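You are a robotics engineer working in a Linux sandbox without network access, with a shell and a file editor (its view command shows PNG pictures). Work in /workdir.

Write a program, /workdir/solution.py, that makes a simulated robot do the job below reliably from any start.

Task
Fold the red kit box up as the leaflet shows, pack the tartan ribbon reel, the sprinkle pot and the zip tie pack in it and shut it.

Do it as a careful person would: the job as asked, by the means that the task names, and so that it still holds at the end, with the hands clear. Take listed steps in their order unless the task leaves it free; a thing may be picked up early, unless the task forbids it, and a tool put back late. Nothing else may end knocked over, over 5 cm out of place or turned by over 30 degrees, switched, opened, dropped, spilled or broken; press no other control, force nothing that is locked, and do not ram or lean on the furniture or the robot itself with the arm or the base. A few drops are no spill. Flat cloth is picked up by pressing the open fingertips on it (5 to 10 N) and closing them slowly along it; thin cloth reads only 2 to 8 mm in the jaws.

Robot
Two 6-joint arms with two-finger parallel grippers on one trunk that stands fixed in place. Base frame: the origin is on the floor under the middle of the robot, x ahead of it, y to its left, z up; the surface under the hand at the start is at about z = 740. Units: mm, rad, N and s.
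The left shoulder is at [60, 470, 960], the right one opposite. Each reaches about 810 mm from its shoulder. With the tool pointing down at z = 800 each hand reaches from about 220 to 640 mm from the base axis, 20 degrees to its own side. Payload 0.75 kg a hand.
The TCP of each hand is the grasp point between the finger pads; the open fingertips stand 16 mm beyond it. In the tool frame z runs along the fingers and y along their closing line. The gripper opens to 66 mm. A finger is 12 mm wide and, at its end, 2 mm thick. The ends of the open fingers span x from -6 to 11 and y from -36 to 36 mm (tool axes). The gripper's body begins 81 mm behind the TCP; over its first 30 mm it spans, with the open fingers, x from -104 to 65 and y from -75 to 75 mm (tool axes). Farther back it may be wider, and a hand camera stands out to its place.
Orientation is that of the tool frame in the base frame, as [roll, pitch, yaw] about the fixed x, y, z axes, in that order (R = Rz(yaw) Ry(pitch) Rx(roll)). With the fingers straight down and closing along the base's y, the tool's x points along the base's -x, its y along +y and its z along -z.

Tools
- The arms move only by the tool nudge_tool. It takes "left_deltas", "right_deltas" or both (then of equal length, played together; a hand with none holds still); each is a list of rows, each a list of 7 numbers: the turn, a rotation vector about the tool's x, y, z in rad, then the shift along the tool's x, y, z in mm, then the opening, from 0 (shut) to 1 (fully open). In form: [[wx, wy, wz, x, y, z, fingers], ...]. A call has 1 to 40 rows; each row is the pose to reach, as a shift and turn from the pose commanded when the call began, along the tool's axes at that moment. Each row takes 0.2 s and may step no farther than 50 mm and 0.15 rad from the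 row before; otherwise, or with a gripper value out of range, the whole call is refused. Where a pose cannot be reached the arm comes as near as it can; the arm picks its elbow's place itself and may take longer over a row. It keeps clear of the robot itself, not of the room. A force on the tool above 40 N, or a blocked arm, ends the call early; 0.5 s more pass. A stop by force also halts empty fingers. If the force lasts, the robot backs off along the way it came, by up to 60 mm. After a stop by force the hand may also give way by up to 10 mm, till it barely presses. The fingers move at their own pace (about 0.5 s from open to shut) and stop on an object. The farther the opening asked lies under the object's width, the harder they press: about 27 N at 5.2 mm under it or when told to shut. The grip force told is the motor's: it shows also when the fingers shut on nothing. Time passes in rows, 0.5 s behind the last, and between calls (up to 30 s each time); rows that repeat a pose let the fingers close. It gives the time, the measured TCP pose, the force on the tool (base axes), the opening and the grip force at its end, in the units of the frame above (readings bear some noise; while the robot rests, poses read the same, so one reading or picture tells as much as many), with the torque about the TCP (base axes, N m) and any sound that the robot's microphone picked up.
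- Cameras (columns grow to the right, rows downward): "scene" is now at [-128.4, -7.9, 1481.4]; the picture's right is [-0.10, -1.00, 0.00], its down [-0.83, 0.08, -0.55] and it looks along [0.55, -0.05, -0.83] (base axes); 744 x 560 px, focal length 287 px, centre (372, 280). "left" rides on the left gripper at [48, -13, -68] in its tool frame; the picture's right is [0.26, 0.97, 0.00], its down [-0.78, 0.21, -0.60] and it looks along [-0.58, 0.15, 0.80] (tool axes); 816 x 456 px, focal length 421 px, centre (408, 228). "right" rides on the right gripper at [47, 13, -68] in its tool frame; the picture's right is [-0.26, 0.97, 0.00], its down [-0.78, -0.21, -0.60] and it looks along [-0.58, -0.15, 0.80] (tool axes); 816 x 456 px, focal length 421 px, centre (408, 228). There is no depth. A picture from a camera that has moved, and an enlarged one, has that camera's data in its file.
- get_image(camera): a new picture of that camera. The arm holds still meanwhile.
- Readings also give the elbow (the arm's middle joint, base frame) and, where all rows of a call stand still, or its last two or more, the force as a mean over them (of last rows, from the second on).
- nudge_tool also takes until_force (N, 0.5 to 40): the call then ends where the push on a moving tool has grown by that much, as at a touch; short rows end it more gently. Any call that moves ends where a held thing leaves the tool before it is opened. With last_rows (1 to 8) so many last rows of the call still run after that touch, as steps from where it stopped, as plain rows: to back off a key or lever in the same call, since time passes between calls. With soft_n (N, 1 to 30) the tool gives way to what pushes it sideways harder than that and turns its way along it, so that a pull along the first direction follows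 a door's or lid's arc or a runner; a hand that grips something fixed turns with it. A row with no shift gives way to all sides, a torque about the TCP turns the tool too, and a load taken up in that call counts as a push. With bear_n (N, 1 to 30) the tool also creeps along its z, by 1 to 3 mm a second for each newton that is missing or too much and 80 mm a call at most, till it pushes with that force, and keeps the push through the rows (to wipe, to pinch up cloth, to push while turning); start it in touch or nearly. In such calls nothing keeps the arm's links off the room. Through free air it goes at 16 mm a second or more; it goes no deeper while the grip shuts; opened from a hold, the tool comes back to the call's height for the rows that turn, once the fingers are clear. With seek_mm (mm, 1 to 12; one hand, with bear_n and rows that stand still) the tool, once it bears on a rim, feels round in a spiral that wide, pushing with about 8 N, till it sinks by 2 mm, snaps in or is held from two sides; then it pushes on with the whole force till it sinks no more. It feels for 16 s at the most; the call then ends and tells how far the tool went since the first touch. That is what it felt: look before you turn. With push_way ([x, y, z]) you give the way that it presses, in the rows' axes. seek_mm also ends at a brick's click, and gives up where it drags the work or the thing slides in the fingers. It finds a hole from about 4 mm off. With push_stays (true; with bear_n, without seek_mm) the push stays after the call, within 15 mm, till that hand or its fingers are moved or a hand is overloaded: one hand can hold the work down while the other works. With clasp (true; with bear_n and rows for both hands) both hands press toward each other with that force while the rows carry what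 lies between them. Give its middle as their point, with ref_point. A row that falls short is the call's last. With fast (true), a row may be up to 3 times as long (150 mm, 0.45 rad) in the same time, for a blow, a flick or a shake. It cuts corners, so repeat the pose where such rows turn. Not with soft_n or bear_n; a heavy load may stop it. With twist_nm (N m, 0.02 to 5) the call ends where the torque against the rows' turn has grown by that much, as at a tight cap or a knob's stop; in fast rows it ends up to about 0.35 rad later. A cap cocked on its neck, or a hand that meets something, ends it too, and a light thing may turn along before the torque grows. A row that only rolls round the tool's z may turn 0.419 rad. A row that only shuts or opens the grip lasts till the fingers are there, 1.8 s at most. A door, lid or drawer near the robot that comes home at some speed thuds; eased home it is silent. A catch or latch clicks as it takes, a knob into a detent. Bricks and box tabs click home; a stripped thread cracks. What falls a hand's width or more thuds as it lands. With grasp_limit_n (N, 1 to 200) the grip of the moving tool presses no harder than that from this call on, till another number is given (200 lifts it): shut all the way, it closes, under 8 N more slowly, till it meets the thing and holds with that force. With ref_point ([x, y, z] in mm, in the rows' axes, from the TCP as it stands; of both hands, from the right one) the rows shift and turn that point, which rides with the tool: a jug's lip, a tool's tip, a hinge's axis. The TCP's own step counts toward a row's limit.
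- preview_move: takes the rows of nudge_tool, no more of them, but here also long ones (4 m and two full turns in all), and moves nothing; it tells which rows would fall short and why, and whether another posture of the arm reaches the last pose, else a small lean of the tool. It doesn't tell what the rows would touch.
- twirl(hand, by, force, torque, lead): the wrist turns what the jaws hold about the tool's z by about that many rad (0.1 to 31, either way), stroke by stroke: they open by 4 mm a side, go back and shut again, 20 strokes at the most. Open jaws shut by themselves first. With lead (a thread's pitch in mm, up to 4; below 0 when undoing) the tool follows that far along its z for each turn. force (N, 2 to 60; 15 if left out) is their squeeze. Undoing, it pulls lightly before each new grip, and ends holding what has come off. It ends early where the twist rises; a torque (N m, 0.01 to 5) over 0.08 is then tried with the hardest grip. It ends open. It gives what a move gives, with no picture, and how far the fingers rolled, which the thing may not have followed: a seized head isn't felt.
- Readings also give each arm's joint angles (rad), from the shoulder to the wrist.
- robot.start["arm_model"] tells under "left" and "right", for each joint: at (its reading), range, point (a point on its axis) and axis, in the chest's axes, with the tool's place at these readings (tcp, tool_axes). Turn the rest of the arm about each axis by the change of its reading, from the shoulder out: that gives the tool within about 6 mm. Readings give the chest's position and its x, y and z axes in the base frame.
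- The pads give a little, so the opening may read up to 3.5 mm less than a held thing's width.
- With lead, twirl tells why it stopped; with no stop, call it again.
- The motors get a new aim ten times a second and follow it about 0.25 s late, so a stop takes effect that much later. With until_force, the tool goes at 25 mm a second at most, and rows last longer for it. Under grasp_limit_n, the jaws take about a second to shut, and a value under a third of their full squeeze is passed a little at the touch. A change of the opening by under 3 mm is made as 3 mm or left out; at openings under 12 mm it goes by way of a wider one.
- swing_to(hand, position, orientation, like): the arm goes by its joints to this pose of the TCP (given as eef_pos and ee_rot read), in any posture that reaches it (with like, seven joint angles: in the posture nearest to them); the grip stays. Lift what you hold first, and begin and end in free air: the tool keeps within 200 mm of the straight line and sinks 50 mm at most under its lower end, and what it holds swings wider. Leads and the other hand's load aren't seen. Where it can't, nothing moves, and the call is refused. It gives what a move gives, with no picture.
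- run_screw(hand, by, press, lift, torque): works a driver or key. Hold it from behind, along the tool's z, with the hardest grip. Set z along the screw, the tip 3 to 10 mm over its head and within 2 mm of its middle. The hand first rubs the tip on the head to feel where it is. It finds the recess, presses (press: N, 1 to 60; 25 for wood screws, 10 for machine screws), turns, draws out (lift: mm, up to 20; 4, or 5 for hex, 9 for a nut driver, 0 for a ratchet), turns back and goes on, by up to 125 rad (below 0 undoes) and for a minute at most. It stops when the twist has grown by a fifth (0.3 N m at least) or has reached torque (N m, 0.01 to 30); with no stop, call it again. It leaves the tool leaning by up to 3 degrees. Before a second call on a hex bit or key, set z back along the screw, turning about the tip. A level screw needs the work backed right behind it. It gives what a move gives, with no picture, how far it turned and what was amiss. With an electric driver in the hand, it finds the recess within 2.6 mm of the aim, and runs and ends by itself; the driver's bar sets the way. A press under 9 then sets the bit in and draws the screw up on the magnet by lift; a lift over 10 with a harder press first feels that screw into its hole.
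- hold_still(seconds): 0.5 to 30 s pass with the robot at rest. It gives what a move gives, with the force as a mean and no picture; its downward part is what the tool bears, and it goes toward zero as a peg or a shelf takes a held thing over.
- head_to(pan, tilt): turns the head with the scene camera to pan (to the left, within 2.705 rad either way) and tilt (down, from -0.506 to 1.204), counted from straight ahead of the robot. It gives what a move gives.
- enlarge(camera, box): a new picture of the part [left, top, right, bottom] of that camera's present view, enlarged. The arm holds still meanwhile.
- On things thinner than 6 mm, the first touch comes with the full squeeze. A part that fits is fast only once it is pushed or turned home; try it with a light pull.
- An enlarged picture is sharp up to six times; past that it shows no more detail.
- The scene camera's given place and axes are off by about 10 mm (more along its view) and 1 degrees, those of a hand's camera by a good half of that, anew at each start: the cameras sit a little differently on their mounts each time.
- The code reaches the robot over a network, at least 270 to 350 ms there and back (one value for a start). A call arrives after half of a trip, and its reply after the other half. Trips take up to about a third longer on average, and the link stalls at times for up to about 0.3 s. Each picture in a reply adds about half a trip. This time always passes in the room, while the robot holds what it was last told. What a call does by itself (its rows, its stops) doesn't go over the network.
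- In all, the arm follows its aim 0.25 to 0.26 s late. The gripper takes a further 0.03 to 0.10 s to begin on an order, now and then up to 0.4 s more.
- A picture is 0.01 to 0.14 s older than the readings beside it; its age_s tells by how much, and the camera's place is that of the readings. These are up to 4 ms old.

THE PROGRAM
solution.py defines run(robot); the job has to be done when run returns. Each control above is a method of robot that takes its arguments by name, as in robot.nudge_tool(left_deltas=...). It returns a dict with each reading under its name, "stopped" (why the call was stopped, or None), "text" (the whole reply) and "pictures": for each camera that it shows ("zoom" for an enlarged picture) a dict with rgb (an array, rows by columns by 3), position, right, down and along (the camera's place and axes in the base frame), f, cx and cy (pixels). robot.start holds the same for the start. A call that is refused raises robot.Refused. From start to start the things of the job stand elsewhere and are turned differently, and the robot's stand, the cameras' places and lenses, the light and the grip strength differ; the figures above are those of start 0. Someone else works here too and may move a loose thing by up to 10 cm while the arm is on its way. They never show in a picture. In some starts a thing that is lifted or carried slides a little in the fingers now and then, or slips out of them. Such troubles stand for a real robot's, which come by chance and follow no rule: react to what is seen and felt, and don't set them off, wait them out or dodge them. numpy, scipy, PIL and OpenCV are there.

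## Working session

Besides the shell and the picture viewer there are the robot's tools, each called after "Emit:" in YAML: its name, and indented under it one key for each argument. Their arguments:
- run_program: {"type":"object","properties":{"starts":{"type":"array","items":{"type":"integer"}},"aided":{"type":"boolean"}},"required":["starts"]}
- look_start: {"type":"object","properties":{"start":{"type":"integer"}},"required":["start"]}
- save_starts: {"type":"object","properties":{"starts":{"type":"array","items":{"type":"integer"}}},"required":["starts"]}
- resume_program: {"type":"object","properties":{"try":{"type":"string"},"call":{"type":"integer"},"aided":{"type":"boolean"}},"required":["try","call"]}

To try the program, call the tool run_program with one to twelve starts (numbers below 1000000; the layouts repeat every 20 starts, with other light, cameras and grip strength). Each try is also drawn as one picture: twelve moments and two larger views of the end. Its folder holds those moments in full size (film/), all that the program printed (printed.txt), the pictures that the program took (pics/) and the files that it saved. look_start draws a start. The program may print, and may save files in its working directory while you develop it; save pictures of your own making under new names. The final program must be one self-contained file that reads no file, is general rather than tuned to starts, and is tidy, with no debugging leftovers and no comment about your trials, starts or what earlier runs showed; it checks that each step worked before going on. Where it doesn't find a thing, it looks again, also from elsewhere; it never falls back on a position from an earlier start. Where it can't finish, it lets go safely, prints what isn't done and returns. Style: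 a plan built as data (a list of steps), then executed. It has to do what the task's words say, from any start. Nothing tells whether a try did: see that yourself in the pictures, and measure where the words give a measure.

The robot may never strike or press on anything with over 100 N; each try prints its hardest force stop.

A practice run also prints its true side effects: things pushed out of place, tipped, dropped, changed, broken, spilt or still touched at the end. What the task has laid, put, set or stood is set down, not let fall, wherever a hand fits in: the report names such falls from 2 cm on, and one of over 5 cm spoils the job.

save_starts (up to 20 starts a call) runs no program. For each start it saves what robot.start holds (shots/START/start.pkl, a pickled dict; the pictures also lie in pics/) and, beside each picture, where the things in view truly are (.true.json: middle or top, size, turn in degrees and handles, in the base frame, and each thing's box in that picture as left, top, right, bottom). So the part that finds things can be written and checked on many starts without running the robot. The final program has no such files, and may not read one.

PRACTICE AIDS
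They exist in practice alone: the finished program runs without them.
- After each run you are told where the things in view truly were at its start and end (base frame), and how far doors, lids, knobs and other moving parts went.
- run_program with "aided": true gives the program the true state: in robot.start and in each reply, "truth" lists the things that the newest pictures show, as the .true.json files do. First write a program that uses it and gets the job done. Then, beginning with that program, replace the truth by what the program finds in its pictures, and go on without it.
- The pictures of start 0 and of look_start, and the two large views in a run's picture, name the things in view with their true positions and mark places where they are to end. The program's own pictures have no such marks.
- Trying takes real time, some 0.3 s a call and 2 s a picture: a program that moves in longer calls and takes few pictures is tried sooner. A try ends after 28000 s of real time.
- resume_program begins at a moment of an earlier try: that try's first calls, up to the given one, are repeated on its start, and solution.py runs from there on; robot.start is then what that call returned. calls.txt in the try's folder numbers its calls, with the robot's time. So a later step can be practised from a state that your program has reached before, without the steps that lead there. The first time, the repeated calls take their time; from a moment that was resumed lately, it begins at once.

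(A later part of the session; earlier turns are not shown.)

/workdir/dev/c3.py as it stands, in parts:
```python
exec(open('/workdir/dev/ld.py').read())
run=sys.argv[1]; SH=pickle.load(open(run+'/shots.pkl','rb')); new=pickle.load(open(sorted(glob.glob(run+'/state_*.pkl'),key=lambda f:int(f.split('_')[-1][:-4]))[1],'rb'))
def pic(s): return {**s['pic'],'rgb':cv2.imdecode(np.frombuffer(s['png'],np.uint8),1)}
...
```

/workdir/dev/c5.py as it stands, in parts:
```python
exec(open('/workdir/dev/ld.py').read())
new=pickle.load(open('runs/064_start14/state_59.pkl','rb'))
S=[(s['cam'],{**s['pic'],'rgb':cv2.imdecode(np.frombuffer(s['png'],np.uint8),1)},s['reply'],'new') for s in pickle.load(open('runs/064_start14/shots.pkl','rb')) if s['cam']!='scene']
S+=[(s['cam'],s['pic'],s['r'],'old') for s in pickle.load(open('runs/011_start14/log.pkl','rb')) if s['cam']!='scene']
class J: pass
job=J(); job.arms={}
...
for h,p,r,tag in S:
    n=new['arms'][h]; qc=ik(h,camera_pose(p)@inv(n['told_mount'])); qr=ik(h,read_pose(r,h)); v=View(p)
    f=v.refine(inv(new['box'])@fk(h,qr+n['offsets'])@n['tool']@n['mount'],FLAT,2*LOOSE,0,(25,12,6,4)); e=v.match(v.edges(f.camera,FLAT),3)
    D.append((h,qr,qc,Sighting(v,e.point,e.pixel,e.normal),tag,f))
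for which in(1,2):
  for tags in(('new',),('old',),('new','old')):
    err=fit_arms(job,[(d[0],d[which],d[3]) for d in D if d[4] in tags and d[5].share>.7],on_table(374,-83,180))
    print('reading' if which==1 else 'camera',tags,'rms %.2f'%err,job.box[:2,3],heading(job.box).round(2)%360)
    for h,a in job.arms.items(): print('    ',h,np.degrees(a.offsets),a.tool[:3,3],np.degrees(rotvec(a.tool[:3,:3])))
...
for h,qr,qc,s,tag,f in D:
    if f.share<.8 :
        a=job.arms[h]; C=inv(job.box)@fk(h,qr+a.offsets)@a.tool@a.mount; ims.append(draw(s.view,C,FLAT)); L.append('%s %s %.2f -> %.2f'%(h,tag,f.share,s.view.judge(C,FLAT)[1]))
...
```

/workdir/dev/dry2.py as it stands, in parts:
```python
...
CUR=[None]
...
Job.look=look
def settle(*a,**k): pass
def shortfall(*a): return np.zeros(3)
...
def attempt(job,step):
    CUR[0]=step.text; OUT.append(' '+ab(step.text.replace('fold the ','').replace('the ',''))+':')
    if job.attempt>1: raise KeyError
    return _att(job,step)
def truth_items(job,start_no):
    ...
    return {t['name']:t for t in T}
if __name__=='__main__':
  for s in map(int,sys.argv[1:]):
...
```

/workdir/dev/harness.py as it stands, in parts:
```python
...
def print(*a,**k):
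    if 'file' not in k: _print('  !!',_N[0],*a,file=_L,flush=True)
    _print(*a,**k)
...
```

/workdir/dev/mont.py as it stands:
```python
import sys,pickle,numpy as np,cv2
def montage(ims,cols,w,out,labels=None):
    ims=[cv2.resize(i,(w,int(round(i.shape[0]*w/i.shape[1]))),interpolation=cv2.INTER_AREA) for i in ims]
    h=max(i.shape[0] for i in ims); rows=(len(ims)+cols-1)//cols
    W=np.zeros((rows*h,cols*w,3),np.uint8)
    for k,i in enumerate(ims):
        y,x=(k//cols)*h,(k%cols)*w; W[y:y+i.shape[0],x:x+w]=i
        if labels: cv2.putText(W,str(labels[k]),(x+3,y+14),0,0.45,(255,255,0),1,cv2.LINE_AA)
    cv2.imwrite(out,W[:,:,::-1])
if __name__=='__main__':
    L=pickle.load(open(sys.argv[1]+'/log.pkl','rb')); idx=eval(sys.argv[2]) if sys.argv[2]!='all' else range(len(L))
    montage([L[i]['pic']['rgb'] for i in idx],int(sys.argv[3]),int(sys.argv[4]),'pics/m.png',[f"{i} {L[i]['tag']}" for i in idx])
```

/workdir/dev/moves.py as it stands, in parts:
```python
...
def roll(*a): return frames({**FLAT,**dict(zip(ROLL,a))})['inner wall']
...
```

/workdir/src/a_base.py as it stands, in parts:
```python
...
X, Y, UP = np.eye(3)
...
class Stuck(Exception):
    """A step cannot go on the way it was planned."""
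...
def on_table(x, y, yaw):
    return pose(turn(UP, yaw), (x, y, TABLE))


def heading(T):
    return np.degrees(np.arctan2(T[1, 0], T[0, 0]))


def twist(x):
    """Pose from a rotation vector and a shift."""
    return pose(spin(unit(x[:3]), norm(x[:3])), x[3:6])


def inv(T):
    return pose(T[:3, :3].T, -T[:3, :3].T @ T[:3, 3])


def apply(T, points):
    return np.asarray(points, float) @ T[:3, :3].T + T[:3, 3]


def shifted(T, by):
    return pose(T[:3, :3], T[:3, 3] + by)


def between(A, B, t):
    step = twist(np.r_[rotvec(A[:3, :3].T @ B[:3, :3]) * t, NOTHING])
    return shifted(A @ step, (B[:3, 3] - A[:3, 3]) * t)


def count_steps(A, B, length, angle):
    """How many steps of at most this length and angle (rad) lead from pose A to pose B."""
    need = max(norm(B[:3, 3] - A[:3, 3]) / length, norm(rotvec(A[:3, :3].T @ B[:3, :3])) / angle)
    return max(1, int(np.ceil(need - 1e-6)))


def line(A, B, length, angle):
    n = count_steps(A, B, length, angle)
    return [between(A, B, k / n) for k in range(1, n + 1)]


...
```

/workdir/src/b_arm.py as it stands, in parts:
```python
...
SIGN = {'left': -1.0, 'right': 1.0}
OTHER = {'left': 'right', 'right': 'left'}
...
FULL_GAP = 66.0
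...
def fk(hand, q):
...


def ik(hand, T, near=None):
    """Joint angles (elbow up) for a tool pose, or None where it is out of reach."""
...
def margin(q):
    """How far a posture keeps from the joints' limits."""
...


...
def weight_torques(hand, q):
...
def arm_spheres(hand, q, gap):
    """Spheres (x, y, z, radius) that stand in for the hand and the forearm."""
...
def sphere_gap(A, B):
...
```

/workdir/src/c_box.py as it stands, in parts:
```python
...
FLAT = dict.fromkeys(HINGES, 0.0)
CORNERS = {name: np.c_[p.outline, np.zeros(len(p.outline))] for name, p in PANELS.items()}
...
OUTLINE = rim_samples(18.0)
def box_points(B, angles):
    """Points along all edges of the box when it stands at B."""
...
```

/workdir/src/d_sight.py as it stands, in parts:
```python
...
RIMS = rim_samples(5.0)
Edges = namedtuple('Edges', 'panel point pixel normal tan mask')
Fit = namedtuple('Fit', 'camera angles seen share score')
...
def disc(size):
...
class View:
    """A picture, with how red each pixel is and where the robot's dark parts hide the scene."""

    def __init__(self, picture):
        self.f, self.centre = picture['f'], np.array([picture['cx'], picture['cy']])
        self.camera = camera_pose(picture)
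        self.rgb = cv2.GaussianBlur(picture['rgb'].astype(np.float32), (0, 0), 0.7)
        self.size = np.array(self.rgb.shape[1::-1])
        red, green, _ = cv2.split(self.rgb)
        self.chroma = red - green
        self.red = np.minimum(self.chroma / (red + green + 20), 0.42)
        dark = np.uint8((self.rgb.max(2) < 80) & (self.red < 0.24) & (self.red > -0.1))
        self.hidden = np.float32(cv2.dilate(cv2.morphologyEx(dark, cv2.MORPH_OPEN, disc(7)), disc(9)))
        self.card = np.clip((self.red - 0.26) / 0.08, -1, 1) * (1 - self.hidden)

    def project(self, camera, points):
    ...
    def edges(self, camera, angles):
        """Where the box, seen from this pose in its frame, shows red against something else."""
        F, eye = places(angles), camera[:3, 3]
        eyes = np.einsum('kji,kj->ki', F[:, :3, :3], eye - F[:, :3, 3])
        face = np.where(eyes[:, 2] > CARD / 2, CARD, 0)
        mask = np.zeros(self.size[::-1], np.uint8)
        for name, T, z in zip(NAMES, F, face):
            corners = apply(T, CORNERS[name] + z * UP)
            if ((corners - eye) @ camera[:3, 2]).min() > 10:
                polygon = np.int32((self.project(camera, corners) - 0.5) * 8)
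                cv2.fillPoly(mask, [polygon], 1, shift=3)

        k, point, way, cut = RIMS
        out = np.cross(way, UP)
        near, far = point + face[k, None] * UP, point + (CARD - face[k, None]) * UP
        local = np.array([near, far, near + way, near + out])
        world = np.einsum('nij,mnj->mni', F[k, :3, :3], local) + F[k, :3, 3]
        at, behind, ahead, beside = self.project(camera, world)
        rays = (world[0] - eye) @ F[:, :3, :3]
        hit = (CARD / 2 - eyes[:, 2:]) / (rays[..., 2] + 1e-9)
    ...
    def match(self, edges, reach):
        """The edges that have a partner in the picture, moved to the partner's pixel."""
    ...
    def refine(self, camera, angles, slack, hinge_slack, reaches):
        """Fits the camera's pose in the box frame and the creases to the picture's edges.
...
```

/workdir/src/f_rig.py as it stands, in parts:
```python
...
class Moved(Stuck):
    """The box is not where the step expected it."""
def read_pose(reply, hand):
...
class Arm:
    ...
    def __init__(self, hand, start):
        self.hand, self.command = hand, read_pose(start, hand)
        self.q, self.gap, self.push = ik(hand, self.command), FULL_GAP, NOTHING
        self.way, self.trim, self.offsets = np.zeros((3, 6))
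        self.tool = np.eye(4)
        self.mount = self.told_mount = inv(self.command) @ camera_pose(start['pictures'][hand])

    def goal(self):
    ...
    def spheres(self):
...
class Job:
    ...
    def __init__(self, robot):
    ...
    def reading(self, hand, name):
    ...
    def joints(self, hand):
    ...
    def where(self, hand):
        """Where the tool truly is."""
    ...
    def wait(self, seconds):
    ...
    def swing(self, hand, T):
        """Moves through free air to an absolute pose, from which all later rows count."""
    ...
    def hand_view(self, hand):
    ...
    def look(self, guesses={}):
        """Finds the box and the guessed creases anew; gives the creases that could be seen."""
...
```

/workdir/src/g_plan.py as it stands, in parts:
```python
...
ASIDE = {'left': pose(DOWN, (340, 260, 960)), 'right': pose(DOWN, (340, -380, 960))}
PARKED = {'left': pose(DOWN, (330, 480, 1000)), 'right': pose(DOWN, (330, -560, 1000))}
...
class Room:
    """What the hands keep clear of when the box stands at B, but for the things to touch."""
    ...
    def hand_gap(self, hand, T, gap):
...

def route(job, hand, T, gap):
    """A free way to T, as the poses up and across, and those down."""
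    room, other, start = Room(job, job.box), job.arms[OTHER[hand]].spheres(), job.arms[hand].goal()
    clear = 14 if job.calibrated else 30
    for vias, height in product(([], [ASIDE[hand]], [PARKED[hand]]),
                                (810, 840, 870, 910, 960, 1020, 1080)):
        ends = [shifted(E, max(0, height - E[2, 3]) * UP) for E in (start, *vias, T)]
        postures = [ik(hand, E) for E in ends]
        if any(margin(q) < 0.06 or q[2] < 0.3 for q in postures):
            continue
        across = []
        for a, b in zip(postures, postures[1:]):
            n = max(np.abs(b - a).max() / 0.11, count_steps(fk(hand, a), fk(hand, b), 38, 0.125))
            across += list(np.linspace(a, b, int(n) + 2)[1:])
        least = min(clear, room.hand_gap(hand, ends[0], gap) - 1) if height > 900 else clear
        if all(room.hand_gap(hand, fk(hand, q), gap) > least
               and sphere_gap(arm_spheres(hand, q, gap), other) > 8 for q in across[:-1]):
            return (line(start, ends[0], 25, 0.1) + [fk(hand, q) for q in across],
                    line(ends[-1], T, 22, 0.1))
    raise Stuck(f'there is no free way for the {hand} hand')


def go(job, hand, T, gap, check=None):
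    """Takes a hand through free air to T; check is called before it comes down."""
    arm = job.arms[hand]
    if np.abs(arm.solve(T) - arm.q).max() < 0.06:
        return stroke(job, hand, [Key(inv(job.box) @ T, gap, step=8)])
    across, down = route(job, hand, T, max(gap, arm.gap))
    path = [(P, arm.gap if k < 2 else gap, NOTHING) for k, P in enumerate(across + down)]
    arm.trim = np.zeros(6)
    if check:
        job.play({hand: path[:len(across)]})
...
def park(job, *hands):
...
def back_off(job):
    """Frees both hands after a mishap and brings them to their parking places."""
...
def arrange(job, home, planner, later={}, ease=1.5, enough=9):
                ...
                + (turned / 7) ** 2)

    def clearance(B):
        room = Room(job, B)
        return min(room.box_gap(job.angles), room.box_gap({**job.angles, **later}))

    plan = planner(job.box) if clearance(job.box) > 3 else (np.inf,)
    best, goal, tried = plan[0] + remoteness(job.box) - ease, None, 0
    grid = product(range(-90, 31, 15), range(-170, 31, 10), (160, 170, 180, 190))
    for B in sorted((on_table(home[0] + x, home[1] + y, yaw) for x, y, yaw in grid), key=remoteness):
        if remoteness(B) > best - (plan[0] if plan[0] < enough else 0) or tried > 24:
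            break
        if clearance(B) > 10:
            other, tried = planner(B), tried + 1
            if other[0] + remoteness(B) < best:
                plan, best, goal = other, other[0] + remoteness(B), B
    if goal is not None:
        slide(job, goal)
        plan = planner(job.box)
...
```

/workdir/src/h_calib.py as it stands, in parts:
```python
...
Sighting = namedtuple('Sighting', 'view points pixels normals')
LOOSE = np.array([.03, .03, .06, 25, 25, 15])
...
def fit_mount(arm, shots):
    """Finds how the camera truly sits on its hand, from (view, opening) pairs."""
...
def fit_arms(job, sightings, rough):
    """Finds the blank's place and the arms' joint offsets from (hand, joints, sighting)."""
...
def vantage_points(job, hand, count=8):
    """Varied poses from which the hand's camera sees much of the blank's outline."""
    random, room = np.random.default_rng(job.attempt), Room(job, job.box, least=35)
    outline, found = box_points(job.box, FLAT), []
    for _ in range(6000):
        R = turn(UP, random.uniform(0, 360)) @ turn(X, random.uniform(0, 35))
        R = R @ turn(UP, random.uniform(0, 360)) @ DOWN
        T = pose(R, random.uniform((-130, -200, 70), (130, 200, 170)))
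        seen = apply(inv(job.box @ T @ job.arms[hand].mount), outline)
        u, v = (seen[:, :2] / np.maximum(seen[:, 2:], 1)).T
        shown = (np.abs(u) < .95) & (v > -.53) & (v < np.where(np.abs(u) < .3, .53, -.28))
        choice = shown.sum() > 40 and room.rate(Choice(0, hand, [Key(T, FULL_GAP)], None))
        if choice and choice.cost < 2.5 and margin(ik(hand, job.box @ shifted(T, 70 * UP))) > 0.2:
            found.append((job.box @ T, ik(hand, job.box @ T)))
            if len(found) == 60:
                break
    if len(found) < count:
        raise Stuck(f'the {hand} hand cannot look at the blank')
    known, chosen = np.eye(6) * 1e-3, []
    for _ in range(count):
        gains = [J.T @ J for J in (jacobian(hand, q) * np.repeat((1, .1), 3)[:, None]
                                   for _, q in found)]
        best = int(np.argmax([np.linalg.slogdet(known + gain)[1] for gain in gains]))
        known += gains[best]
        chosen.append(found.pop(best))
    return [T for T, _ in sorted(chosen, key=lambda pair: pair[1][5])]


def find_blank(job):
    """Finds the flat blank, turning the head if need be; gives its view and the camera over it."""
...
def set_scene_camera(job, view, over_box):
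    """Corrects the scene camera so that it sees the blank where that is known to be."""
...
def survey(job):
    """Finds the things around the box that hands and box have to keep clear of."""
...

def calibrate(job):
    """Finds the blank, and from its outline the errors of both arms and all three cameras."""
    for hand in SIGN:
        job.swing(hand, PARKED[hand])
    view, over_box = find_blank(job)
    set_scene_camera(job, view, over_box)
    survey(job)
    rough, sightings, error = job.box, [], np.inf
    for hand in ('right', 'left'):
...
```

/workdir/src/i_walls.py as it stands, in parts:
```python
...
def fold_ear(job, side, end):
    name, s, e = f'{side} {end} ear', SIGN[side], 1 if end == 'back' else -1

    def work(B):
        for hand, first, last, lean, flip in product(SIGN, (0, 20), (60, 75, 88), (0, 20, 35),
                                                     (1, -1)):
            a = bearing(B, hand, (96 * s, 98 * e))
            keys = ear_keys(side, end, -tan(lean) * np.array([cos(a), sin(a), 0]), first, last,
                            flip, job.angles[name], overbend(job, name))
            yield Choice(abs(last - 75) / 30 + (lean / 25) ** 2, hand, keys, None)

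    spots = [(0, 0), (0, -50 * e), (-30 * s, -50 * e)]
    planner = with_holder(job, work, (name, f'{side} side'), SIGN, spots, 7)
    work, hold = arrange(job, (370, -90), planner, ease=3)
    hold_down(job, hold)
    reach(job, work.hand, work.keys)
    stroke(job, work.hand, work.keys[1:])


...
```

View /workdir/pics/m.png

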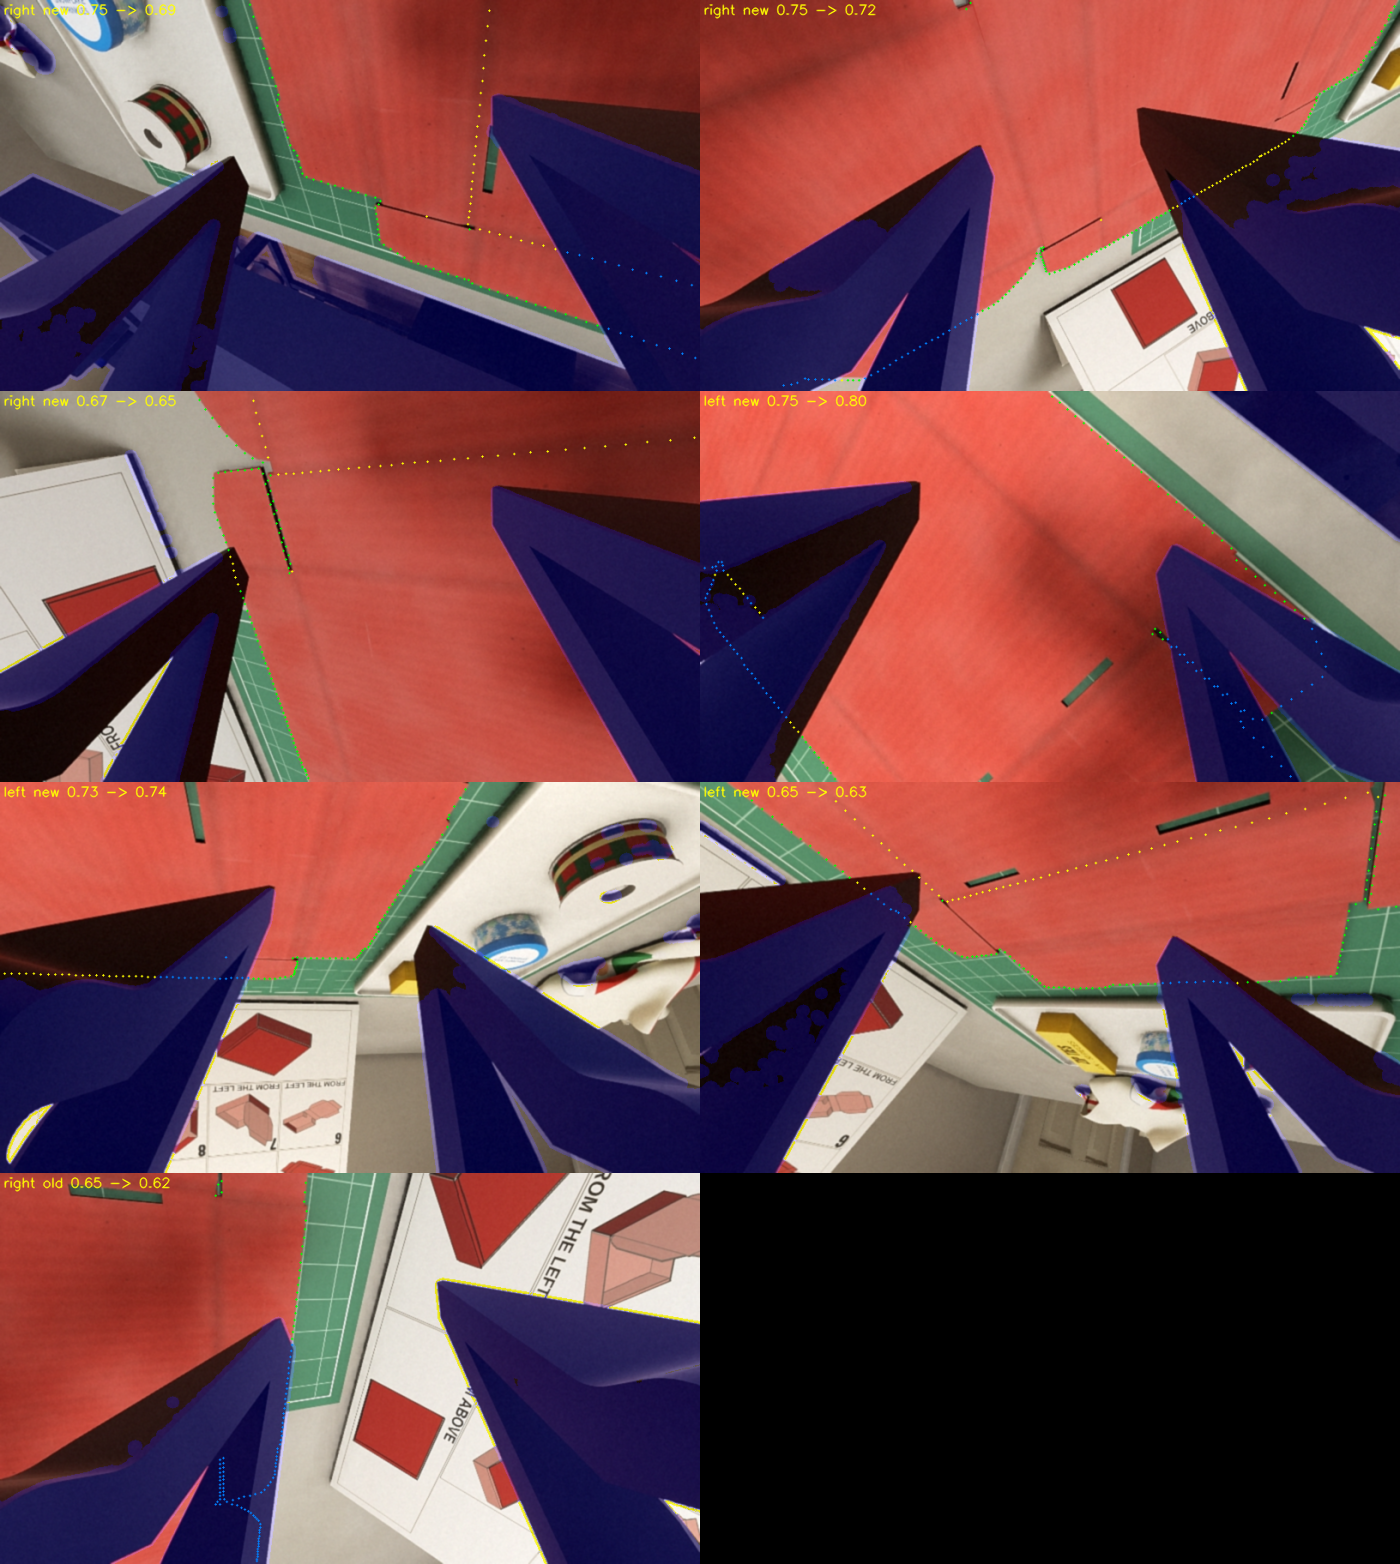

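```bash
cd /workdir; cat > dev/sub.py <<'EOF'
def sub(f,a,b,n=1):
    f='/workdir/'+f; s=open(f).read(); assert a in s,(f,a); open(f,'w').write(s.replace(a,b) if n==0 else s.replace(a,b,n))
def cut(f,a,b,new):
    f='/workdir/'+f; s=open(f).read(); i=s.index(a); j=s.index(b,i) if b else len(s); open(f,'w').write(s[:i]+new+s[j:])
EOF
python3 - <<'EOF'
exec(open('/workdir/dev/sub.py').read())
sub('src/d_sight.py','''            corners = apply(T, CORNERS[name] + z * UP)
            if ((corners - eye) @ camera[:3, 2]).min() > 10:
                polygon = np.int32((self.project(camera, corners) - 0.5) * 8)
                cv2.fillPoly(mask, [polygon], 1, shift=3)
''','''            border = apply(T, BORDERS[name] + z * UP)
            border = border[(border - eye) @ camera[:3, 2] > 10]
            if len(border):
                cv2.fillPoly(mask, [np.int32((self.project(camera, border) - 0.5) * 8)], 1, shift=3)
''')
sub('src/d_sight.py','''Edges = namedtuple''','''BORDERS = {name: np.linspace(c, np.roll(c, -1, 0), 10, axis=1).reshape(-1, 3)
           for name, c in CORNERS.items()}
Edges = namedtuple''')
sub('src/d_sight.py','def __init__(self, picture):','def __init__(self, picture, black=0):')
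sub('src/d_sight.py','''        dark = np.uint8((self.rgb.max(2) < 80) & (self.red < 0.24) & (self.red > -0.1))
        self.hidden = np.float32(cv2.dilate(cv2.morphologyEx(dark, cv2.MORPH_OPEN, disc(7)), disc(9)))
''','''        dark = self.rgb.max(2) < np.where((self.red < 0.24) & (self.red > -0.1), 80, black)
        dark = cv2.morphologyEx(np.uint8(dark), cv2.MORPH_OPEN, disc(7))
        self.hidden = np.float32(cv2.dilate(dark, disc(9)))
''')
sub('src/f_rig.py',"['pictures'][hand])\n        view.camera","['pictures'][hand], black=66)\n        view.camera")
sub('src/h_calib.py',"outline, found = box_points(job.box, FLAT), []","outline, found = box_points(job.box, FLAT)[OUTLINE[3]], []")
sub('src/h_calib.py',"shown.sum() > 40","shown.sum() > 28")
cut('src/h_calib.py','def calibrate(job)',None,'''def sight_blank(job, hand, joints, view, reaches):
    """The blank's outline in a hand camera's view, as a list of one sighting or none."""
    arm = job.arms[hand]
    camera = inv(job.box) @ fk(hand, joints + arm.offsets) @ arm.tool @ arm.mount
    fit = view.refine(camera, FLAT, 2 * LOOSE, 0, reaches)
    edges = view.match(view.edges(fit.camera, FLAT), 3)
    found = Sighting(view, edges.point, edges.pixel, edges.normal)
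    return [(hand, joints, found)] * int(fit.share > 0.75)


def calibrate(job):
    """Finds the blank, and from its outline the errors of both arms and all three cameras."""
    for hand in SIGN:
        job.swing(hand, PARKED[hand])
    view, over_box = find_blank(job)
    set_scene_camera(job, view, over_box)
    survey(job)
    rough, shots, sightings = job.box, [], []
    for hand in ('right', 'left'):
        fingers = []
        for k, T in enumerate(vantage_points(job, hand)):
            go(job, hand, T, 40 if k % 2 else FULL_GAP)
            job.wait(0.6)
            shots.append((hand, job.joints(hand), job.hand_view(hand)))
            fingers.append((shots[-1][2], job.reading(hand, 'opening')))
            if k in (1, 7):
                fit_mount(job.arms[hand], fingers)
            sightings += sight_blank(job, *shots[-1], (70, 45, 25, 12, 6, 4))
            if len(sightings) > 1:
                fit_arms(job, sightings, rough)
        park(job, hand)
    sightings = sum((sight_blank(job, *shot, (16, 8, 4)) for shot in shots), [])
    if min(sum(seen[0] == hand for seen in sightings) for hand in SIGN) < 6:
        raise Stuck('a hand camera saw too little of it')
    error = fit_arms(job, sightings, rough)
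    set_scene_camera(job, view, over_box)
    before = job.box
    job.look()
    if count_steps(before, job.box, 2.5, 0.012) > 1 or error > 2.5:
        raise Moved('the blank did not lie still')
    job.calibrated = True
    survey(job)
''')
sub('dev/c5.py',"v=View(p)","v=View(p,66)")
sub('dev/c5.py',"for which in(1,2)","for which in(1,)")
sub('dev/c5.py',"f.share<.8 :","f.share<.9 :")
EOF
python3 dev/c5.py
```

```text
reading ('new',) rms 0.76 [372.5  -82.12] 180.25
     left [ 0.58  0.11  0.07 -1.26 -0.35  1.09] [ 1.32 -0.05 -1.01] [ 0.28  0.03 -0.  ]
     right [-0.44  0.08  0.28  1.24 -0.24 -0.95] [2.6  0.05 0.12] [-0.03 -0.37 -0.  ]
reading ('old',) rms 0.57 [372.33 -83.11] 180.16
     left [ 0.69 -0.11  0.16 -1.4  -0.36  1.25] [ 1.3  -0.26  1.32] [ 0.19 -0.01 -0.  ]
     right [-0.44 -0.12  0.56  1.11 -0.3  -0.78] [ 1.45  0.27 -0.45] [-0.01 -0.05 -0.  ]
reading ('new', 'old') rms 0.83 [373.13 -82.53] 180.14
     left [ 0.59  0.06  0.01 -1.38 -0.35  1.09] [1.08 0.05 0.15] [ 0.22  0.08 -0.  ]
     right [-0.5  -0.03  0.37  1.13 -0.26 -0.85] [2.06 0.14 0.21] [-0.08 -0.21 -0.  ]
r0.6 r1.5 r1.1 r1.0 r0.8 r0.9 r0.6 r0.6 l0.8 l0.8 l0.8 l1.0 l1.3 l0.3 l0.7 l0.8 r0.9 r0.5 r0.8 r0.8 r0.5 r0.6 r0.9 r0.4 l0.9 l0.8 l0.9 l0.9 l0.9 l0.5 l0.6 l0.5 
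```

```bash
cd /workdir; cat > dev/c6.py <<'EOF'
exec(open('/workdir/dev/ld.py').read())
def load(run):
    new=pickle.load(open(sorted(glob.glob(run+'/state_*.pkl'),key=lambda f:int(f.split('_')[-1][:-4]))[1],'rb'))
    S=[(s['cam'],{**s['pic'],'rgb':cv2.imdecode(np.frombuffer(s['png'],np.uint8),1)},s['reply'],s['arms'][s['cam']]['way']) for s in pickle.load(open(run+'/shots.pkl','rb')) if s['cam']!='scene' and s['n']<new['N']]
    if '064_start14' in run: S+=[(s['cam'],s['pic'],s['r'],np.zeros(6)) for s in pickle.load(open('runs/011_start14/log.pkl','rb')) if s['cam']!='scene']
    D=[]
    for h,p,r,way in S:
        n=new['arms'][h]; q=ik(h,read_pose(r,h)); v=View(p,66)
        f=v.refine(inv(new['box'])@fk(h,q+n['offsets'])@n['tool']@n['mount'],FLAT,2*LOOSE,0,(25,12,6,4)); e=v.match(v.edges(f.camera,FLAT),3)
        if f.share>.75: D.append((h,q,Sighting(v,e.point[::2],e.pixel[::2],e.normal[::2]),way,weight_torques(h,q),n['mount']))
    return D,new['box']
def fit(D,B0,flex=0,back=0,focal=0,base=0,k1=0,tool=1):
    sp=np.r_[15,15,1.7,np.tile([.02]*6+[.005*tool,.005*tool,.001,2*tool,2*tool,1*tool],2),[flex*.005+1e-9]*6,[back*.005+1e-9]*6,[focal*.01+1e-9]*2,[base*2+1e-9]*6,[k1*.03+1e-9]*2]+1e-9
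    def err(x):
        I=inv(on_table(*(x[:3]+(B0[0,3],B0[1,3],heading(B0))))); o=[]
        for h,q,s,way,tau,m in D:
            k=int(h=='right'); y=x[3+12*k:15+12*k]; C=I@shifted(fk(h,q+y[:6]+x[27:33]*tau+x[33:39]*way),x[41+3*k:44+3*k])@twist(y[6:])@m
            u=(s.view.project(C,s.points)-s.view.centre); u=u*(1+x[39+k]+x[47+k]*(u**2).sum(1)[:,None]/s.view.f**2)+s.view.centre
            o.append(((u-s.pixels)*s.normals).sum(1)*np.sqrt(12/len(s.points)))
        return np.concatenate(o+[.7*x/sp])
    o=least_squares(err,0*sp,x_scale=sp); x=o.x
    print('flex',flex,'back',back,'f',focal,'base',base,'k1',k1,'tool',tool,'rms %.2f'%np.sqrt((o.fun[:-len(x)]**2).sum()/12/len(D)),x[:2]+B0[:2,3],'tools',x[12:15],x[24:27],*([1e3*x[27:33]] if flex else []),*([1e3*x[33:39]] if back else []),*([100*x[39:41]] if focal else []),*([x[41:47]] if base else []),*([100*x[47:]] if k1 else []))
    return x
if __name__=='__main__':
  for run in sys.argv[1:]:
    D,B=load(run); print(run,len(D))
    for kw in({},dict(flex=1),dict(back=1),dict(focal=1),dict(base=1),dict(k1=1,focal=1),dict(flex=1,back=1,focal=1,k1=1),dict(flex=1,back=1,tool=.01)): fit(D,B,**kw)
EOF
python3 dev/c6.py runs/064_start14 runs/064_start19
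```

```text
runs/064_start14 31
flex 0 back 0 f 0 base 0 k1 0 tool 1 rms 0.81 [373.17 -82.62] tools [0.99 0.01 0.15] [2.07 0.12 0.24]
flex 1 back 0 f 0 base 0 k1 0 tool 1 rms 0.77 [373.03 -82.72] tools [ 1.08  0.08 -0.41] [ 1.79  0.1  -0.35] [ 0.    0.08  0.57 -3.19 -4.15 -7.14]
flex 0 back 1 f 0 base 0 k1 0 tool 1 rms 0.74 [373.   -82.63] tools [ 0.83 -0.01  0.36] [1.83 0.   0.14] [-0.3   0.29  0.06  0.57  0.83 -0.7 ]
flex 0 back 0 f 1 base 0 k1 0 tool 1 rms 0.80 [373.16 -82.61] tools [0.46 0.07 0.71] [1.77 0.04 0.61] [-0.48 -0.22]
flex 0 back 0 f 0 base 1 k1 0 tool 1 rms 0.76 [373.02 -82.55] tools [ 1.02 -0.05 -0.1 ] [1.84 0.07 0.44] [-0.2  -0.31 -1.47  0.18  0.31  2.43]
flex 0 back 0 f 1 base 0 k1 1 tool 1 rms 0.78 [373.1  -82.62] tools [0.27 0.02 1.16] [1.66 0.02 0.73] [-0.41 -0.21] [-0.67 -0.26]
flex 1 back 1 f 1 base 0 k1 1 tool 1 rms 0.69 [372.95 -82.6 ] tools [0.02 0.1  1.05] [ 1.37 -0.04  0.15] [ 0.   -0.01  0.33 -1.82 -3.27 -3.17] [-0.31  0.16  0.04  0.71  0.72 -0.5 ] [-0.71 -0.13] [-0.24 -0.37]
flex 1 back 1 f 0 base 0 k1 0 tool 0.01 rms 1.26 [373.25 -82.48] tools [ 0.11 -0.12  0.01] [0.09 0.02 0.  ] [ -0.    -0.02   0.22  -2.52  -0.98 -10.33] [ 0.12  0.88  0.69  2.1   1.87 -0.01]
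runs/064_start19 16
flex 0 back 0 f 0 base 0 k1 0 tool 1 rms 0.92 [ 438.47 -285.93] tools [0.79 0.71 1.62] [ 0.68 -0.18  0.67]
flex 1 back 0 f 0 base 0 k1 0 tool 1 rms 0.81 [ 437.08 -286.43] tools [0.72 0.78 1.86] [1.16 0.08 0.47] [-0.   -0.22  3.13  0.54 -9.72  1.15]
flex 0 back 1 f 0 base 0 k1 0 tool 1 rms 0.82 [ 437.98 -285.31] tools [0.73 0.46 0.29] [ 0.94 -0.15  0.65] [-0.87  0.08  0.1  -0.97  0.71  1.05]
flex 0 back 0 f 1 base 0 k1 0 tool 1 rms 0.90 [ 438.47 -286.13] tools [1.31 0.51 0.94] [-0.03 -0.38  1.45] [ 0.5  -0.49]
flex 0 back 0 f 0 base 1 k1 0 tool 1 rms 0.75 [ 438.35 -285.02] tools [1.46 0.15 0.32] [ 0.31 -0.17  1.18] [ 0.28 -2.74 -1.85 -0.27  2.73  1.9 ]
flex 0 back 0 f 1 base 0 k1 1 tool 1 rms 0.88 [ 438.48 -286.3 ] tools [1.26 0.43 0.85] [-0.07 -0.34  1.36] [ 0.22 -0.5 ] [0.67 0.12]
flex 1 back 1 f 1 base 0 k1 1 tool 1 rms 0.73 [ 437.26 -286.46] tools [ 0.94  0.22 -0.42] [ 0.16 -0.21  1.46] [ 0.   -0.02  2.64 -4.17 -5.87  0.28] [-0.93 -0.15  0.24 -1.41  0.27 -0.16] [ 0.06 -0.87] [0.67 0.38]
flex 1 back 1 f 0 base 0 k1 0 tool 0.01 rms 1.15 [ 437.83 -285.93] tools [ 0.04 -0.01  0.  ] [0.03 0.   0.  ] [ -0.    -0.14  -0.42 -13.96  -3.06   0.79] [-0.62  0.28 -0.07 -2.72  1.07 -1.12]
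```

```bash
cd /workdir; cat > dev/dbg1.py <<'EOF'
import sys; argv=sys.argv; sys.argv=['x']; exec(open('/workdir/dev/dry2.py').read().split("if __name__")[0])
_route=route
def route(job,hand,T,gap):
    try: return _route(job,hand,T,gap)
    except Stuck:
        room, other, start = Room(job, job.box), job.arms[OTHER[hand]].spheres(), job.arms[hand].goal()
        print(CUR[0],'start',start[:3,3],ik(hand,start),room.hand_gap(hand,start,gap),'T',T[:3,3],ik(hand,T),room.hand_gap(hand,T,gap))
        for vias, height in product(([], [ASIDE[hand]]),(810, 870, 910, 960, 1020, 1080)):
            ends = [shifted(E, max(0, height - E[2, 3]) * UP) for E in (start, *vias, T)]; Q=[ik(hand,E) for E in ends]
            if any(margin(q)<.06 for q in Q): print(len(vias),height,[round(margin(q),2) for q in Q]); continue
            A=[q for a,b in zip(Q,Q[1:]) for q in np.linspace(a,b,20)]
            print(len(vias),height,min(q[2] for q in Q).round(2),np.array([room.hand_gap(hand,fk(hand,q),gap) for q in A]).round(),min(sphere_gap(arm_spheres(hand,q,gap),other) for q in A).round())
        raise
sys.argv=argv
exec("if __name__"+open('/workdir/dev/dry2.py').read().split("if __name__")[1])
EOF
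python3 dev/dbg1.py 14
```

```text
fold the left wing start [ 271.33 -333.23  968.28] [ 0.33 -0.37  2.29  0.34  1.16  1.83] 24.593482524574547 T [ 490.31 -374.04  938.95] [-0.06  0.46  1.49  0.66  1.49  2.86] 27.2025242305981
0 810 1.49 [25. 21. 21. 27. 35. 33. 31. 28. 25. 22. 18. 15. 10.  5. -1.  2.  9. 19. 22. 27.] 186.0
0 870 1.49 [25. 21. 21. 27. 35. 33. 31. 28. 25. 22. 18. 15. 10.  5. -1.  2.  9. 19. 22. 27.] 186.0
0 910 1.49 [25. 21. 21. 27. 35. 33. 31. 28. 25. 22. 18. 15. 10.  5. -1.  2.  9. 19. 22. 27.] 186.0
0 960 1.45 [25. 21. 23. 29. 38. 37. 36. 34. 32. 30. 26. 23. 19. 15. 11.  8. 12. 19. 27. 35.] 189.0
0 1020 [np.float64(0.86), np.float64(0.05)]
0 1080 [np.float64(0.67), np.float64(-0.07)]
1 810 1.49 [25. 22. 21. 21. 22. 22. 17. 13. 10.  6.  3. -1. -1. -1.  2.  5.  8. 11. 15. 14. 14. 13.  8.  3.  0. -1.  0. -1.  3.  7.  2. -1. -0.  6. 13. 17. 19. 21. 24. 27.] 206.0
1 870 1.49 [25. 22. 21. 21. 22. 22. 17. 13. 10.  6.  3. -1. -1. -1.  2.  5.  8. 11. 15. 14. 14. 13.  8.  3.  0. -1.  0. -1.  3.  7.  2. -1. -0.  6. 13. 17. 19. 21. 24. 27.] 206.0
1 910 1.49 [25. 22. 21. 21. 22. 22. 17. 13. 10.  6.  3. -1. -1. -1.  2.  5.  8. 11. 15. 14. 14. 13.  8.  3.  0. -1.  0. -1.  3.  7.  2. -1. -0.  6. 13. 17. 19. 21. 24. 27.] 206.0
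1 960 1.45 [25. 22. 21. 21. 22. 22. 17. 13. 10.  6.  3. -1. -1. -1.  2.  5.  8. 11. 15. 14. 14. 14.  9.  5.  0.  1. -1.  3.  8. 12.  8.  5.  4.  6. 12. 17. 22. 27. 32. 35.] 206.0
1 1020 [np.float64(0.86), np.float64(0.78), np.float64(0.05)]
1 1080 [np.float64(0.67), np.float64(0.58), np.float64(-0.07)]
Trying to fold the left wing: there is no free way for the right hand.
14 374,-83,180  ls:r3 rs:->400,-110,180r5[5s] rbe:r1 rfe:l1 lbe:r4 lfe:l8 rfw:->360,-90,180l1 riwd:l3 cth:l0 llot:r1 rbw:r3 rw:r1 lw:r2 f:r1 sl:r2 | t 640 calls 154 looks 48 cpu 11 
```

```bash
cd /workdir; python3 - <<'EOF'
exec(open('/workdir/dev/sub.py').read())
cut('src/g_plan.py','def route(','def go(','''def route(job, hand, T, gap):
    """A free way to T, as the poses up and across, and those down."""
    room, other, start = Room(job, job.box), job.arms[OTHER[hand]].spheres(), job.arms[hand].goal()
    random = np.random.default_rng(job.attempt)
    detours = [[], [ASIDE[hand]], [PARKED[hand]]] + [
        [shifted(between(start, T, random.uniform()), random.uniform((-120, -150, 0), (60, 150, 160)))]
        for _ in range(40)]

    def free(poses, least):
        return all(room.hand_gap(hand, P, gap) > least for P in poses)

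    for clear, vias, height in product((14 if job.calibrated else 30, 5), detours,
                                       (810, 840, 870, 910, 960, 1020, 1080)):
        ends = [shifted(E, max(0, height - E[2, 3]) * UP) for E in (start, *vias, T)]
        postures = [ik(hand, E) for E in ends]
        if any(margin(q) < 0.06 or q[2] < 0.3 for q in postures):
            continue
        across = []
        for a, b in zip(postures, postures[1:]):
            n = max(np.abs(b - a).max() / 0.11, count_steps(fk(hand, a), fk(hand, b), 38, 0.125))
            across += list(np.linspace(a, b, int(n) + 2)[1:])
        up, down = line(start, ends[0], 25, 0.1), line(ends[-1], T, 22, 0.1)
        if (free((fk(hand, q) for q in across[:-1]), clear)
                and all(sphere_gap(arm_spheres(hand, q, gap), other) > 8 for q in across[:-1])
                and all(free(leg, min(clear, room.hand_gap(hand, E, gap)) - 5)
                        for leg, E in ((up, start), (down, T)))):
            return up + [fk(hand, q) for q in across], down
    raise Stuck(f'there is no free way for the {hand} hand')


''')
EOF
(python3 dev/dry2.py 0 1 2 3 4 5 6 7 8 9 > /tmp/d1.txt 2>&1 &) ; python3 dev/dry2.py 10 11 12 13 14 15 16 17 18 19 > /tmp/d2.txt 2>&1; sleep 20; cat /tmp/d1.txt /tmp/d2.txt
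```

```text
0 321,-69,160  ls:->370,-90,180r3 rs:->400,-110,180r5 rbe:r1 rfe:l1 lbe:r4 lfe:l8 rfw:->360,-90,180l1 riwd:l3 cth:l0 llot:r1 rbw:r3 rw:r1 lw:r2 f:r1 sl:r2 | t 680 calls 159 looks 49 cpu 11 
Trying to fold the left front ear: the hands find no postures for it.
Trying to raise the front wall: the hands find no postures for it.
Trying to roll the inner wall down: the hands find no postures for it.
Trying to roll the inner wall down: the hands find no postures for it.
1 410,-230,165  rs:->385,-200,180r5 ls:r6 lbe:->370,-210,190r5 lfe: rbe:r8 rfe:->385,-210,180l5 rfw: riwd: riwd: riwd: | t 299 calls 82 looks 25 cpu 14 FAIL
2 318,-115,197  ls:->370,-90,180r3 rs:->385,-150,180r5[14s] rbe:r3 rfe:l2 lbe:->370,-90,180r4 lfe:l6 rfw:l1 riwd:l4 cth:l1 llot:r2 rbw:r3 rw:r2 lw:r2 f:r2 sl:r2 | t 687 calls 159 looks 49 cpu 19 
3 358,-177,163  ls:->370,-150,180r3 rs:->400,-160,180r5 rbe:r3 rfe:l4 lbe:r7 lfe:->370,-150,180l8 rfw:->330,-160,180l7 riwd:->360,-100,180l7 cth:l1 llot:->380,-80,180r1 rbw:r3 rw:r1 lw:r2 f:r1 sl:r1 | t 733 calls 176 looks 55 cpu 11 
Trying to fold the right side: the hands find no postures for it.
Trying to fold the left back ear: the hands find no postures for it.
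4 290,-155,166  ls:->325,-190,180r4 rs: rbe:->355,-140,180r3 rfe:l1 lbe: lfe:->340,-150,180l6 rfw:l6 riwd:->360,-90,180l5 cth:l0 llot:r1 rbw:r3 rw:r1 lw:r2 f:r1 sl:r2 | t 606 calls 149 looks 47 cpu 11 
5 429,-118,186  rs:->400,-110,180r2 ls:->355,-110,180r4 lbe:r3 lfe:l5 rbe:r5 rfe:->370,-110,180l2 rfw:l5 riwd:->360,-90,180l3 cth:l0 llot:r1 rbw:r3 rw:r1 lw:r2 f:r1 sl:r2 | t 690 calls 163 looks 51 cpu 9 
6 360,-143,159  ls:->370,-150,180r3 rs:->400,-170,180r5 rbe:r3 rfe:l6 lbe:->400,-160,180r7 lfe:->370,-150,180l8 rfw:->345,-150,180l9 riwd:->345,-100,180l6 cth:l1 llot:->380,-90,180r2 rbw:r4 rw:r2 lw:r3 f:r2 sl:r1 | t 741 calls 182 looks 57 cpu 12 
7 400,-136,180  rs:r3 ls:->355,-90,180r4 lbe:r3 lfe:l5 rbe:r4 rfe:->370,-90,180l3 rfw:l1 riwd:l4 cth:l1 llot:r2 rbw:r3 rw:r2 lw:r2 f:r2 sl:r2 | t 654 calls 149 looks 47 cpu 8 
Trying to fold the left front ear: the hands find no postures for it.
Trying to raise the front wall: the hands find no postures for it.
Trying to roll the inner wall down: the hands find no postures for it.
Trying to roll the inner wall down: the hands find no postures for it.
8 327,-245,183  ls:->355,-210,180r3 rs:->370,-200,190r8 rbe:r4 rfe:->370,-220,180l8 lbe:->370,-200,190r8 lfe: rfw: riwd: riwd: riwd: | t 263 calls 81 looks 27 cpu 12 FAIL
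9 407,-102,212  rs:->400,-110,180r2 ls:->355,-110,180r4 lbe:r3 lfe:l5 rbe:r5 rfe:->370,-110,180l2 rfw:l3 riwd:->360,-90,180l3 cth:l0 llot:r1 rbw:r3 rw:r1 lw:r2 f:r1 sl:r2 | t 689 calls 163 looks 51 cpu 9 
10 380,-127,177  ls:r3 rs:->400,-110,180r5[6s] rbe:r1 rfe:l1 lbe:r4 lfe:l8 rfw:->360,-90,180l1 riwd:l3 cth:l0 llot:r1 rbw:r3 rw:r1 lw:r2 f:r1 sl:r2 | t 663 calls 153 looks 47 cpu 11 
11 304,-124,161  ls:->370,-120,180r3 rs:->400,-140,180r4 rbe:r3 rfe:l2 lbe:r5 lfe:->385,-120,180l8 rfw:l5 riwd:l7 cth:l2 llot:r4 rbw:r4 rw:r4 lw:r4 f:r4 sl:r1 | t 671 calls 154 looks 46 cpu 9 
Trying to fold the left front ear: the hands find no postures for it.
Trying to raise the front wall: the hands find no postures for it.
Trying to roll the inner wall down: the hands find no postures for it.
Trying to roll the inner wall down: the hands find no postures for it.
12 331,-275,170  ls:->370,-210,180r3 rs:->385,-210,180r6 rbe:r9 rfe:l4 lbe:->370,-220,190r10 lfe: rfw: riwd: riwd: riwd: | t 285 calls 80 looks 25 cpu 15 FAIL
13 331,-87,160  ls:->370,-90,180r3 rs:->400,-110,180r5 rbe:r1 rfe:l1 lbe:r4 lfe:l8 rfw:->360,-100,180l2 riwd:l5 cth:l1 llot:->380,-80,180r1 rbw:r3 rw:r1 lw:r2 f:r1 sl:r1 | t 701 calls 165 looks 51 cpu 11 
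14 374,-83,180  ls:r3 rs:->400,-110,180r5 rbe:r1 rfe:l1 lbe:r4 lfe:l8 rfw:->360,-90,180l1 riwd:l3 cth:l0 llot:r1 rbw:r3 rw:r1 lw:r2 f:r1 sl:r2 | t 663 calls 153 looks 47 cpu 10 
15 375,-118,195  ls:->370,-110,180r3 rs:->400,-130,180r5 rbe:r2 rfe:l1 lbe:r4 lfe:->355,-110,180l6 rfw:l3 riwd:l4 cth:l1 llot:->380,-90,180r2 rbw:r4 rw:r2 lw:r3 f:r2 sl:r1 | t 684 calls 164 looks 51 cpu 9 
16 358,-45,155  ls:->370,-90,180r3 rs:->400,-110,180r5 rbe:r1 rfe:l1 lbe:r4 lfe:l8 rfw:->360,-90,180l1 riwd:l3 cth:l0 llot:r1 rbw:r3 rw:r1 lw:r2 f:r1 sl:r2 | t 677 calls 159 looks 49 cpu 11 
Trying to fold the left front ear: the left hand does not reach.
17 292,-130,151  ls:->355,-110,180r3 rs:->385,-130,180r5[8s] rbe:r2 rfe:l1 lbe:r5 lfe:->355,-110,180 rfw:l5 riwd:->360,-90,180l3 cth:l0 llot:r1 rbw:r3 rw:r1 lw:r2 f:r1 sl:r2 | t 635 calls 155 looks 47 cpu 14 
18 416,-93,151  rs:->400,-90,180r2 ls:->355,-90,180r4 lbe:r3 lfe:l5 rbe:r4 rfe:->370,-90,180l3 rfw:l1 riwd:l4 cth:l1 llot:r2 rbw:r3 rw:r2 lw:r2 f:r2 sl:r2 | t 671 calls 155 looks 49 cpu 10 
Trying to fold the right side: the hands find no postures for it.
Trying to fold the left side: the hands find no place from which to slide the box.
Trying to fold the left back ear: the hands find no postures for it.
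Trying to fold the left front ear: the hands find no postures for it.
Trying to fold the right back ear: the hands find no postures for it.
Trying to raise the front wall: the hands find no postures for it.
After trying to raise the front wall: the left hand does not reach.
Trying to raise the front wall: the hands find no postures for it.
After trying to raise the front wall: the left hand does not reach.
19 439,-287,179  rs: ls:->325,-230,180 lbe: lfe: rbe: rfe:->370,-230,180l6 rfw: rfw: rfw: | t 63 calls 28 looks 10 cpu 20 FAIL
```

```bash
cd /workdir; python3 - <<'EOF'
exec(open('/workdir/dev/sub.py').read())
sub('src/g_plan.py',"or tried > 24:","or tried > 24 and best < np.inf:")
sub('src/g_plan.py',"range(-90, 31, 15), range(-170, 31, 10), (160, 170, 180, 190))","range(-90, 31, 15), range(-180, 31, 12), range(150, 201, 10))")
sub('src/i_walls.py',"""    spots = [(0, 0), (0, -50 * e), (-30 * s, -50 * e)]
""","""    spots = [(x, y) for x, y in product((-50, 0, 50), (-130, -55, 0, 55))
             if 110 < np.hypot(x - 96 * s, y - 98 * e) < 215]
""")
sub('dev/dry2.py',"""    if job.attempt>1: raise KeyError
""","""    if job.attempt>0: raise KeyError
""")
sub('dev/dry2.py',"def settle(","def back_off(job): raise KeyError\ndef settle(")
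EOF
(timeout 550 python3 dev/dry2.py 1 8 4 > /tmp/d1.txt 2>&1 &) ; timeout 550 python3 dev/dry2.py 12 19 17 > /tmp/d2.txt 2>&1; sleep 15; cat /tmp/d1.txt /tmp/d2.txt
```

```text
Trying to raise the front wall: the hands find no postures for it.
1 410,-230,165  rs:->400,-198,180r5 ls:->370,-210,180r5 lbe:->370,-210,190r5 lfe:->355,-210,170r7[8s] rbe:->370,-210,180r8 rfe:->385,-210,180l5 rfw: | t 339 calls 90 looks 30 cpu 22 FAIL
Trying to raise the front wall: the hands find no postures for it.
8 327,-245,183  ls:->355,-210,180r3 rs:->370,-198,190r8 rbe:r4 rfe:->370,-222,180l8 lbe:->370,-198,190r7 lfe:->355,-222,170r7[9s] rfw: | t 289 calls 82 looks 28 cpu 19 FAIL
Trying to fold the right side: the hands find no postures for it.
4 290,-155,166  ls:->325,-186,180r4 rs: | t 72 calls 18 looks 5 cpu 5 FAIL
Trying to raise the front wall: the hands find no postures for it.
12 331,-275,170  ls:->370,-210,180r3 rs:->385,-210,180r6 rbe:r8 rfe:l4 lbe:->355,-222,190r10 lfe:->355,-222,170r5[9s] rfw: | t 306 calls 79 looks 26 cpu 21 FAIL
Trying to fold the left back ear: the hands find no postures for it.
19 439,-287,179  rs:->370,-234,190r10 ls:->355,-246,190r7[5s] lbe: | t 148 calls 38 looks 10 cpu 17 FAIL
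Trying to fold the left front ear: the left hand does not reach.
17 292,-130,151  ls:->355,-114,180r3 rs:->385,-138,180r5[7s] rbe:r1 rfe:l1 lbe:r5 lfe:->355,-114,180 | t 256 calls 63 looks 19 cpu 11 FAIL
```

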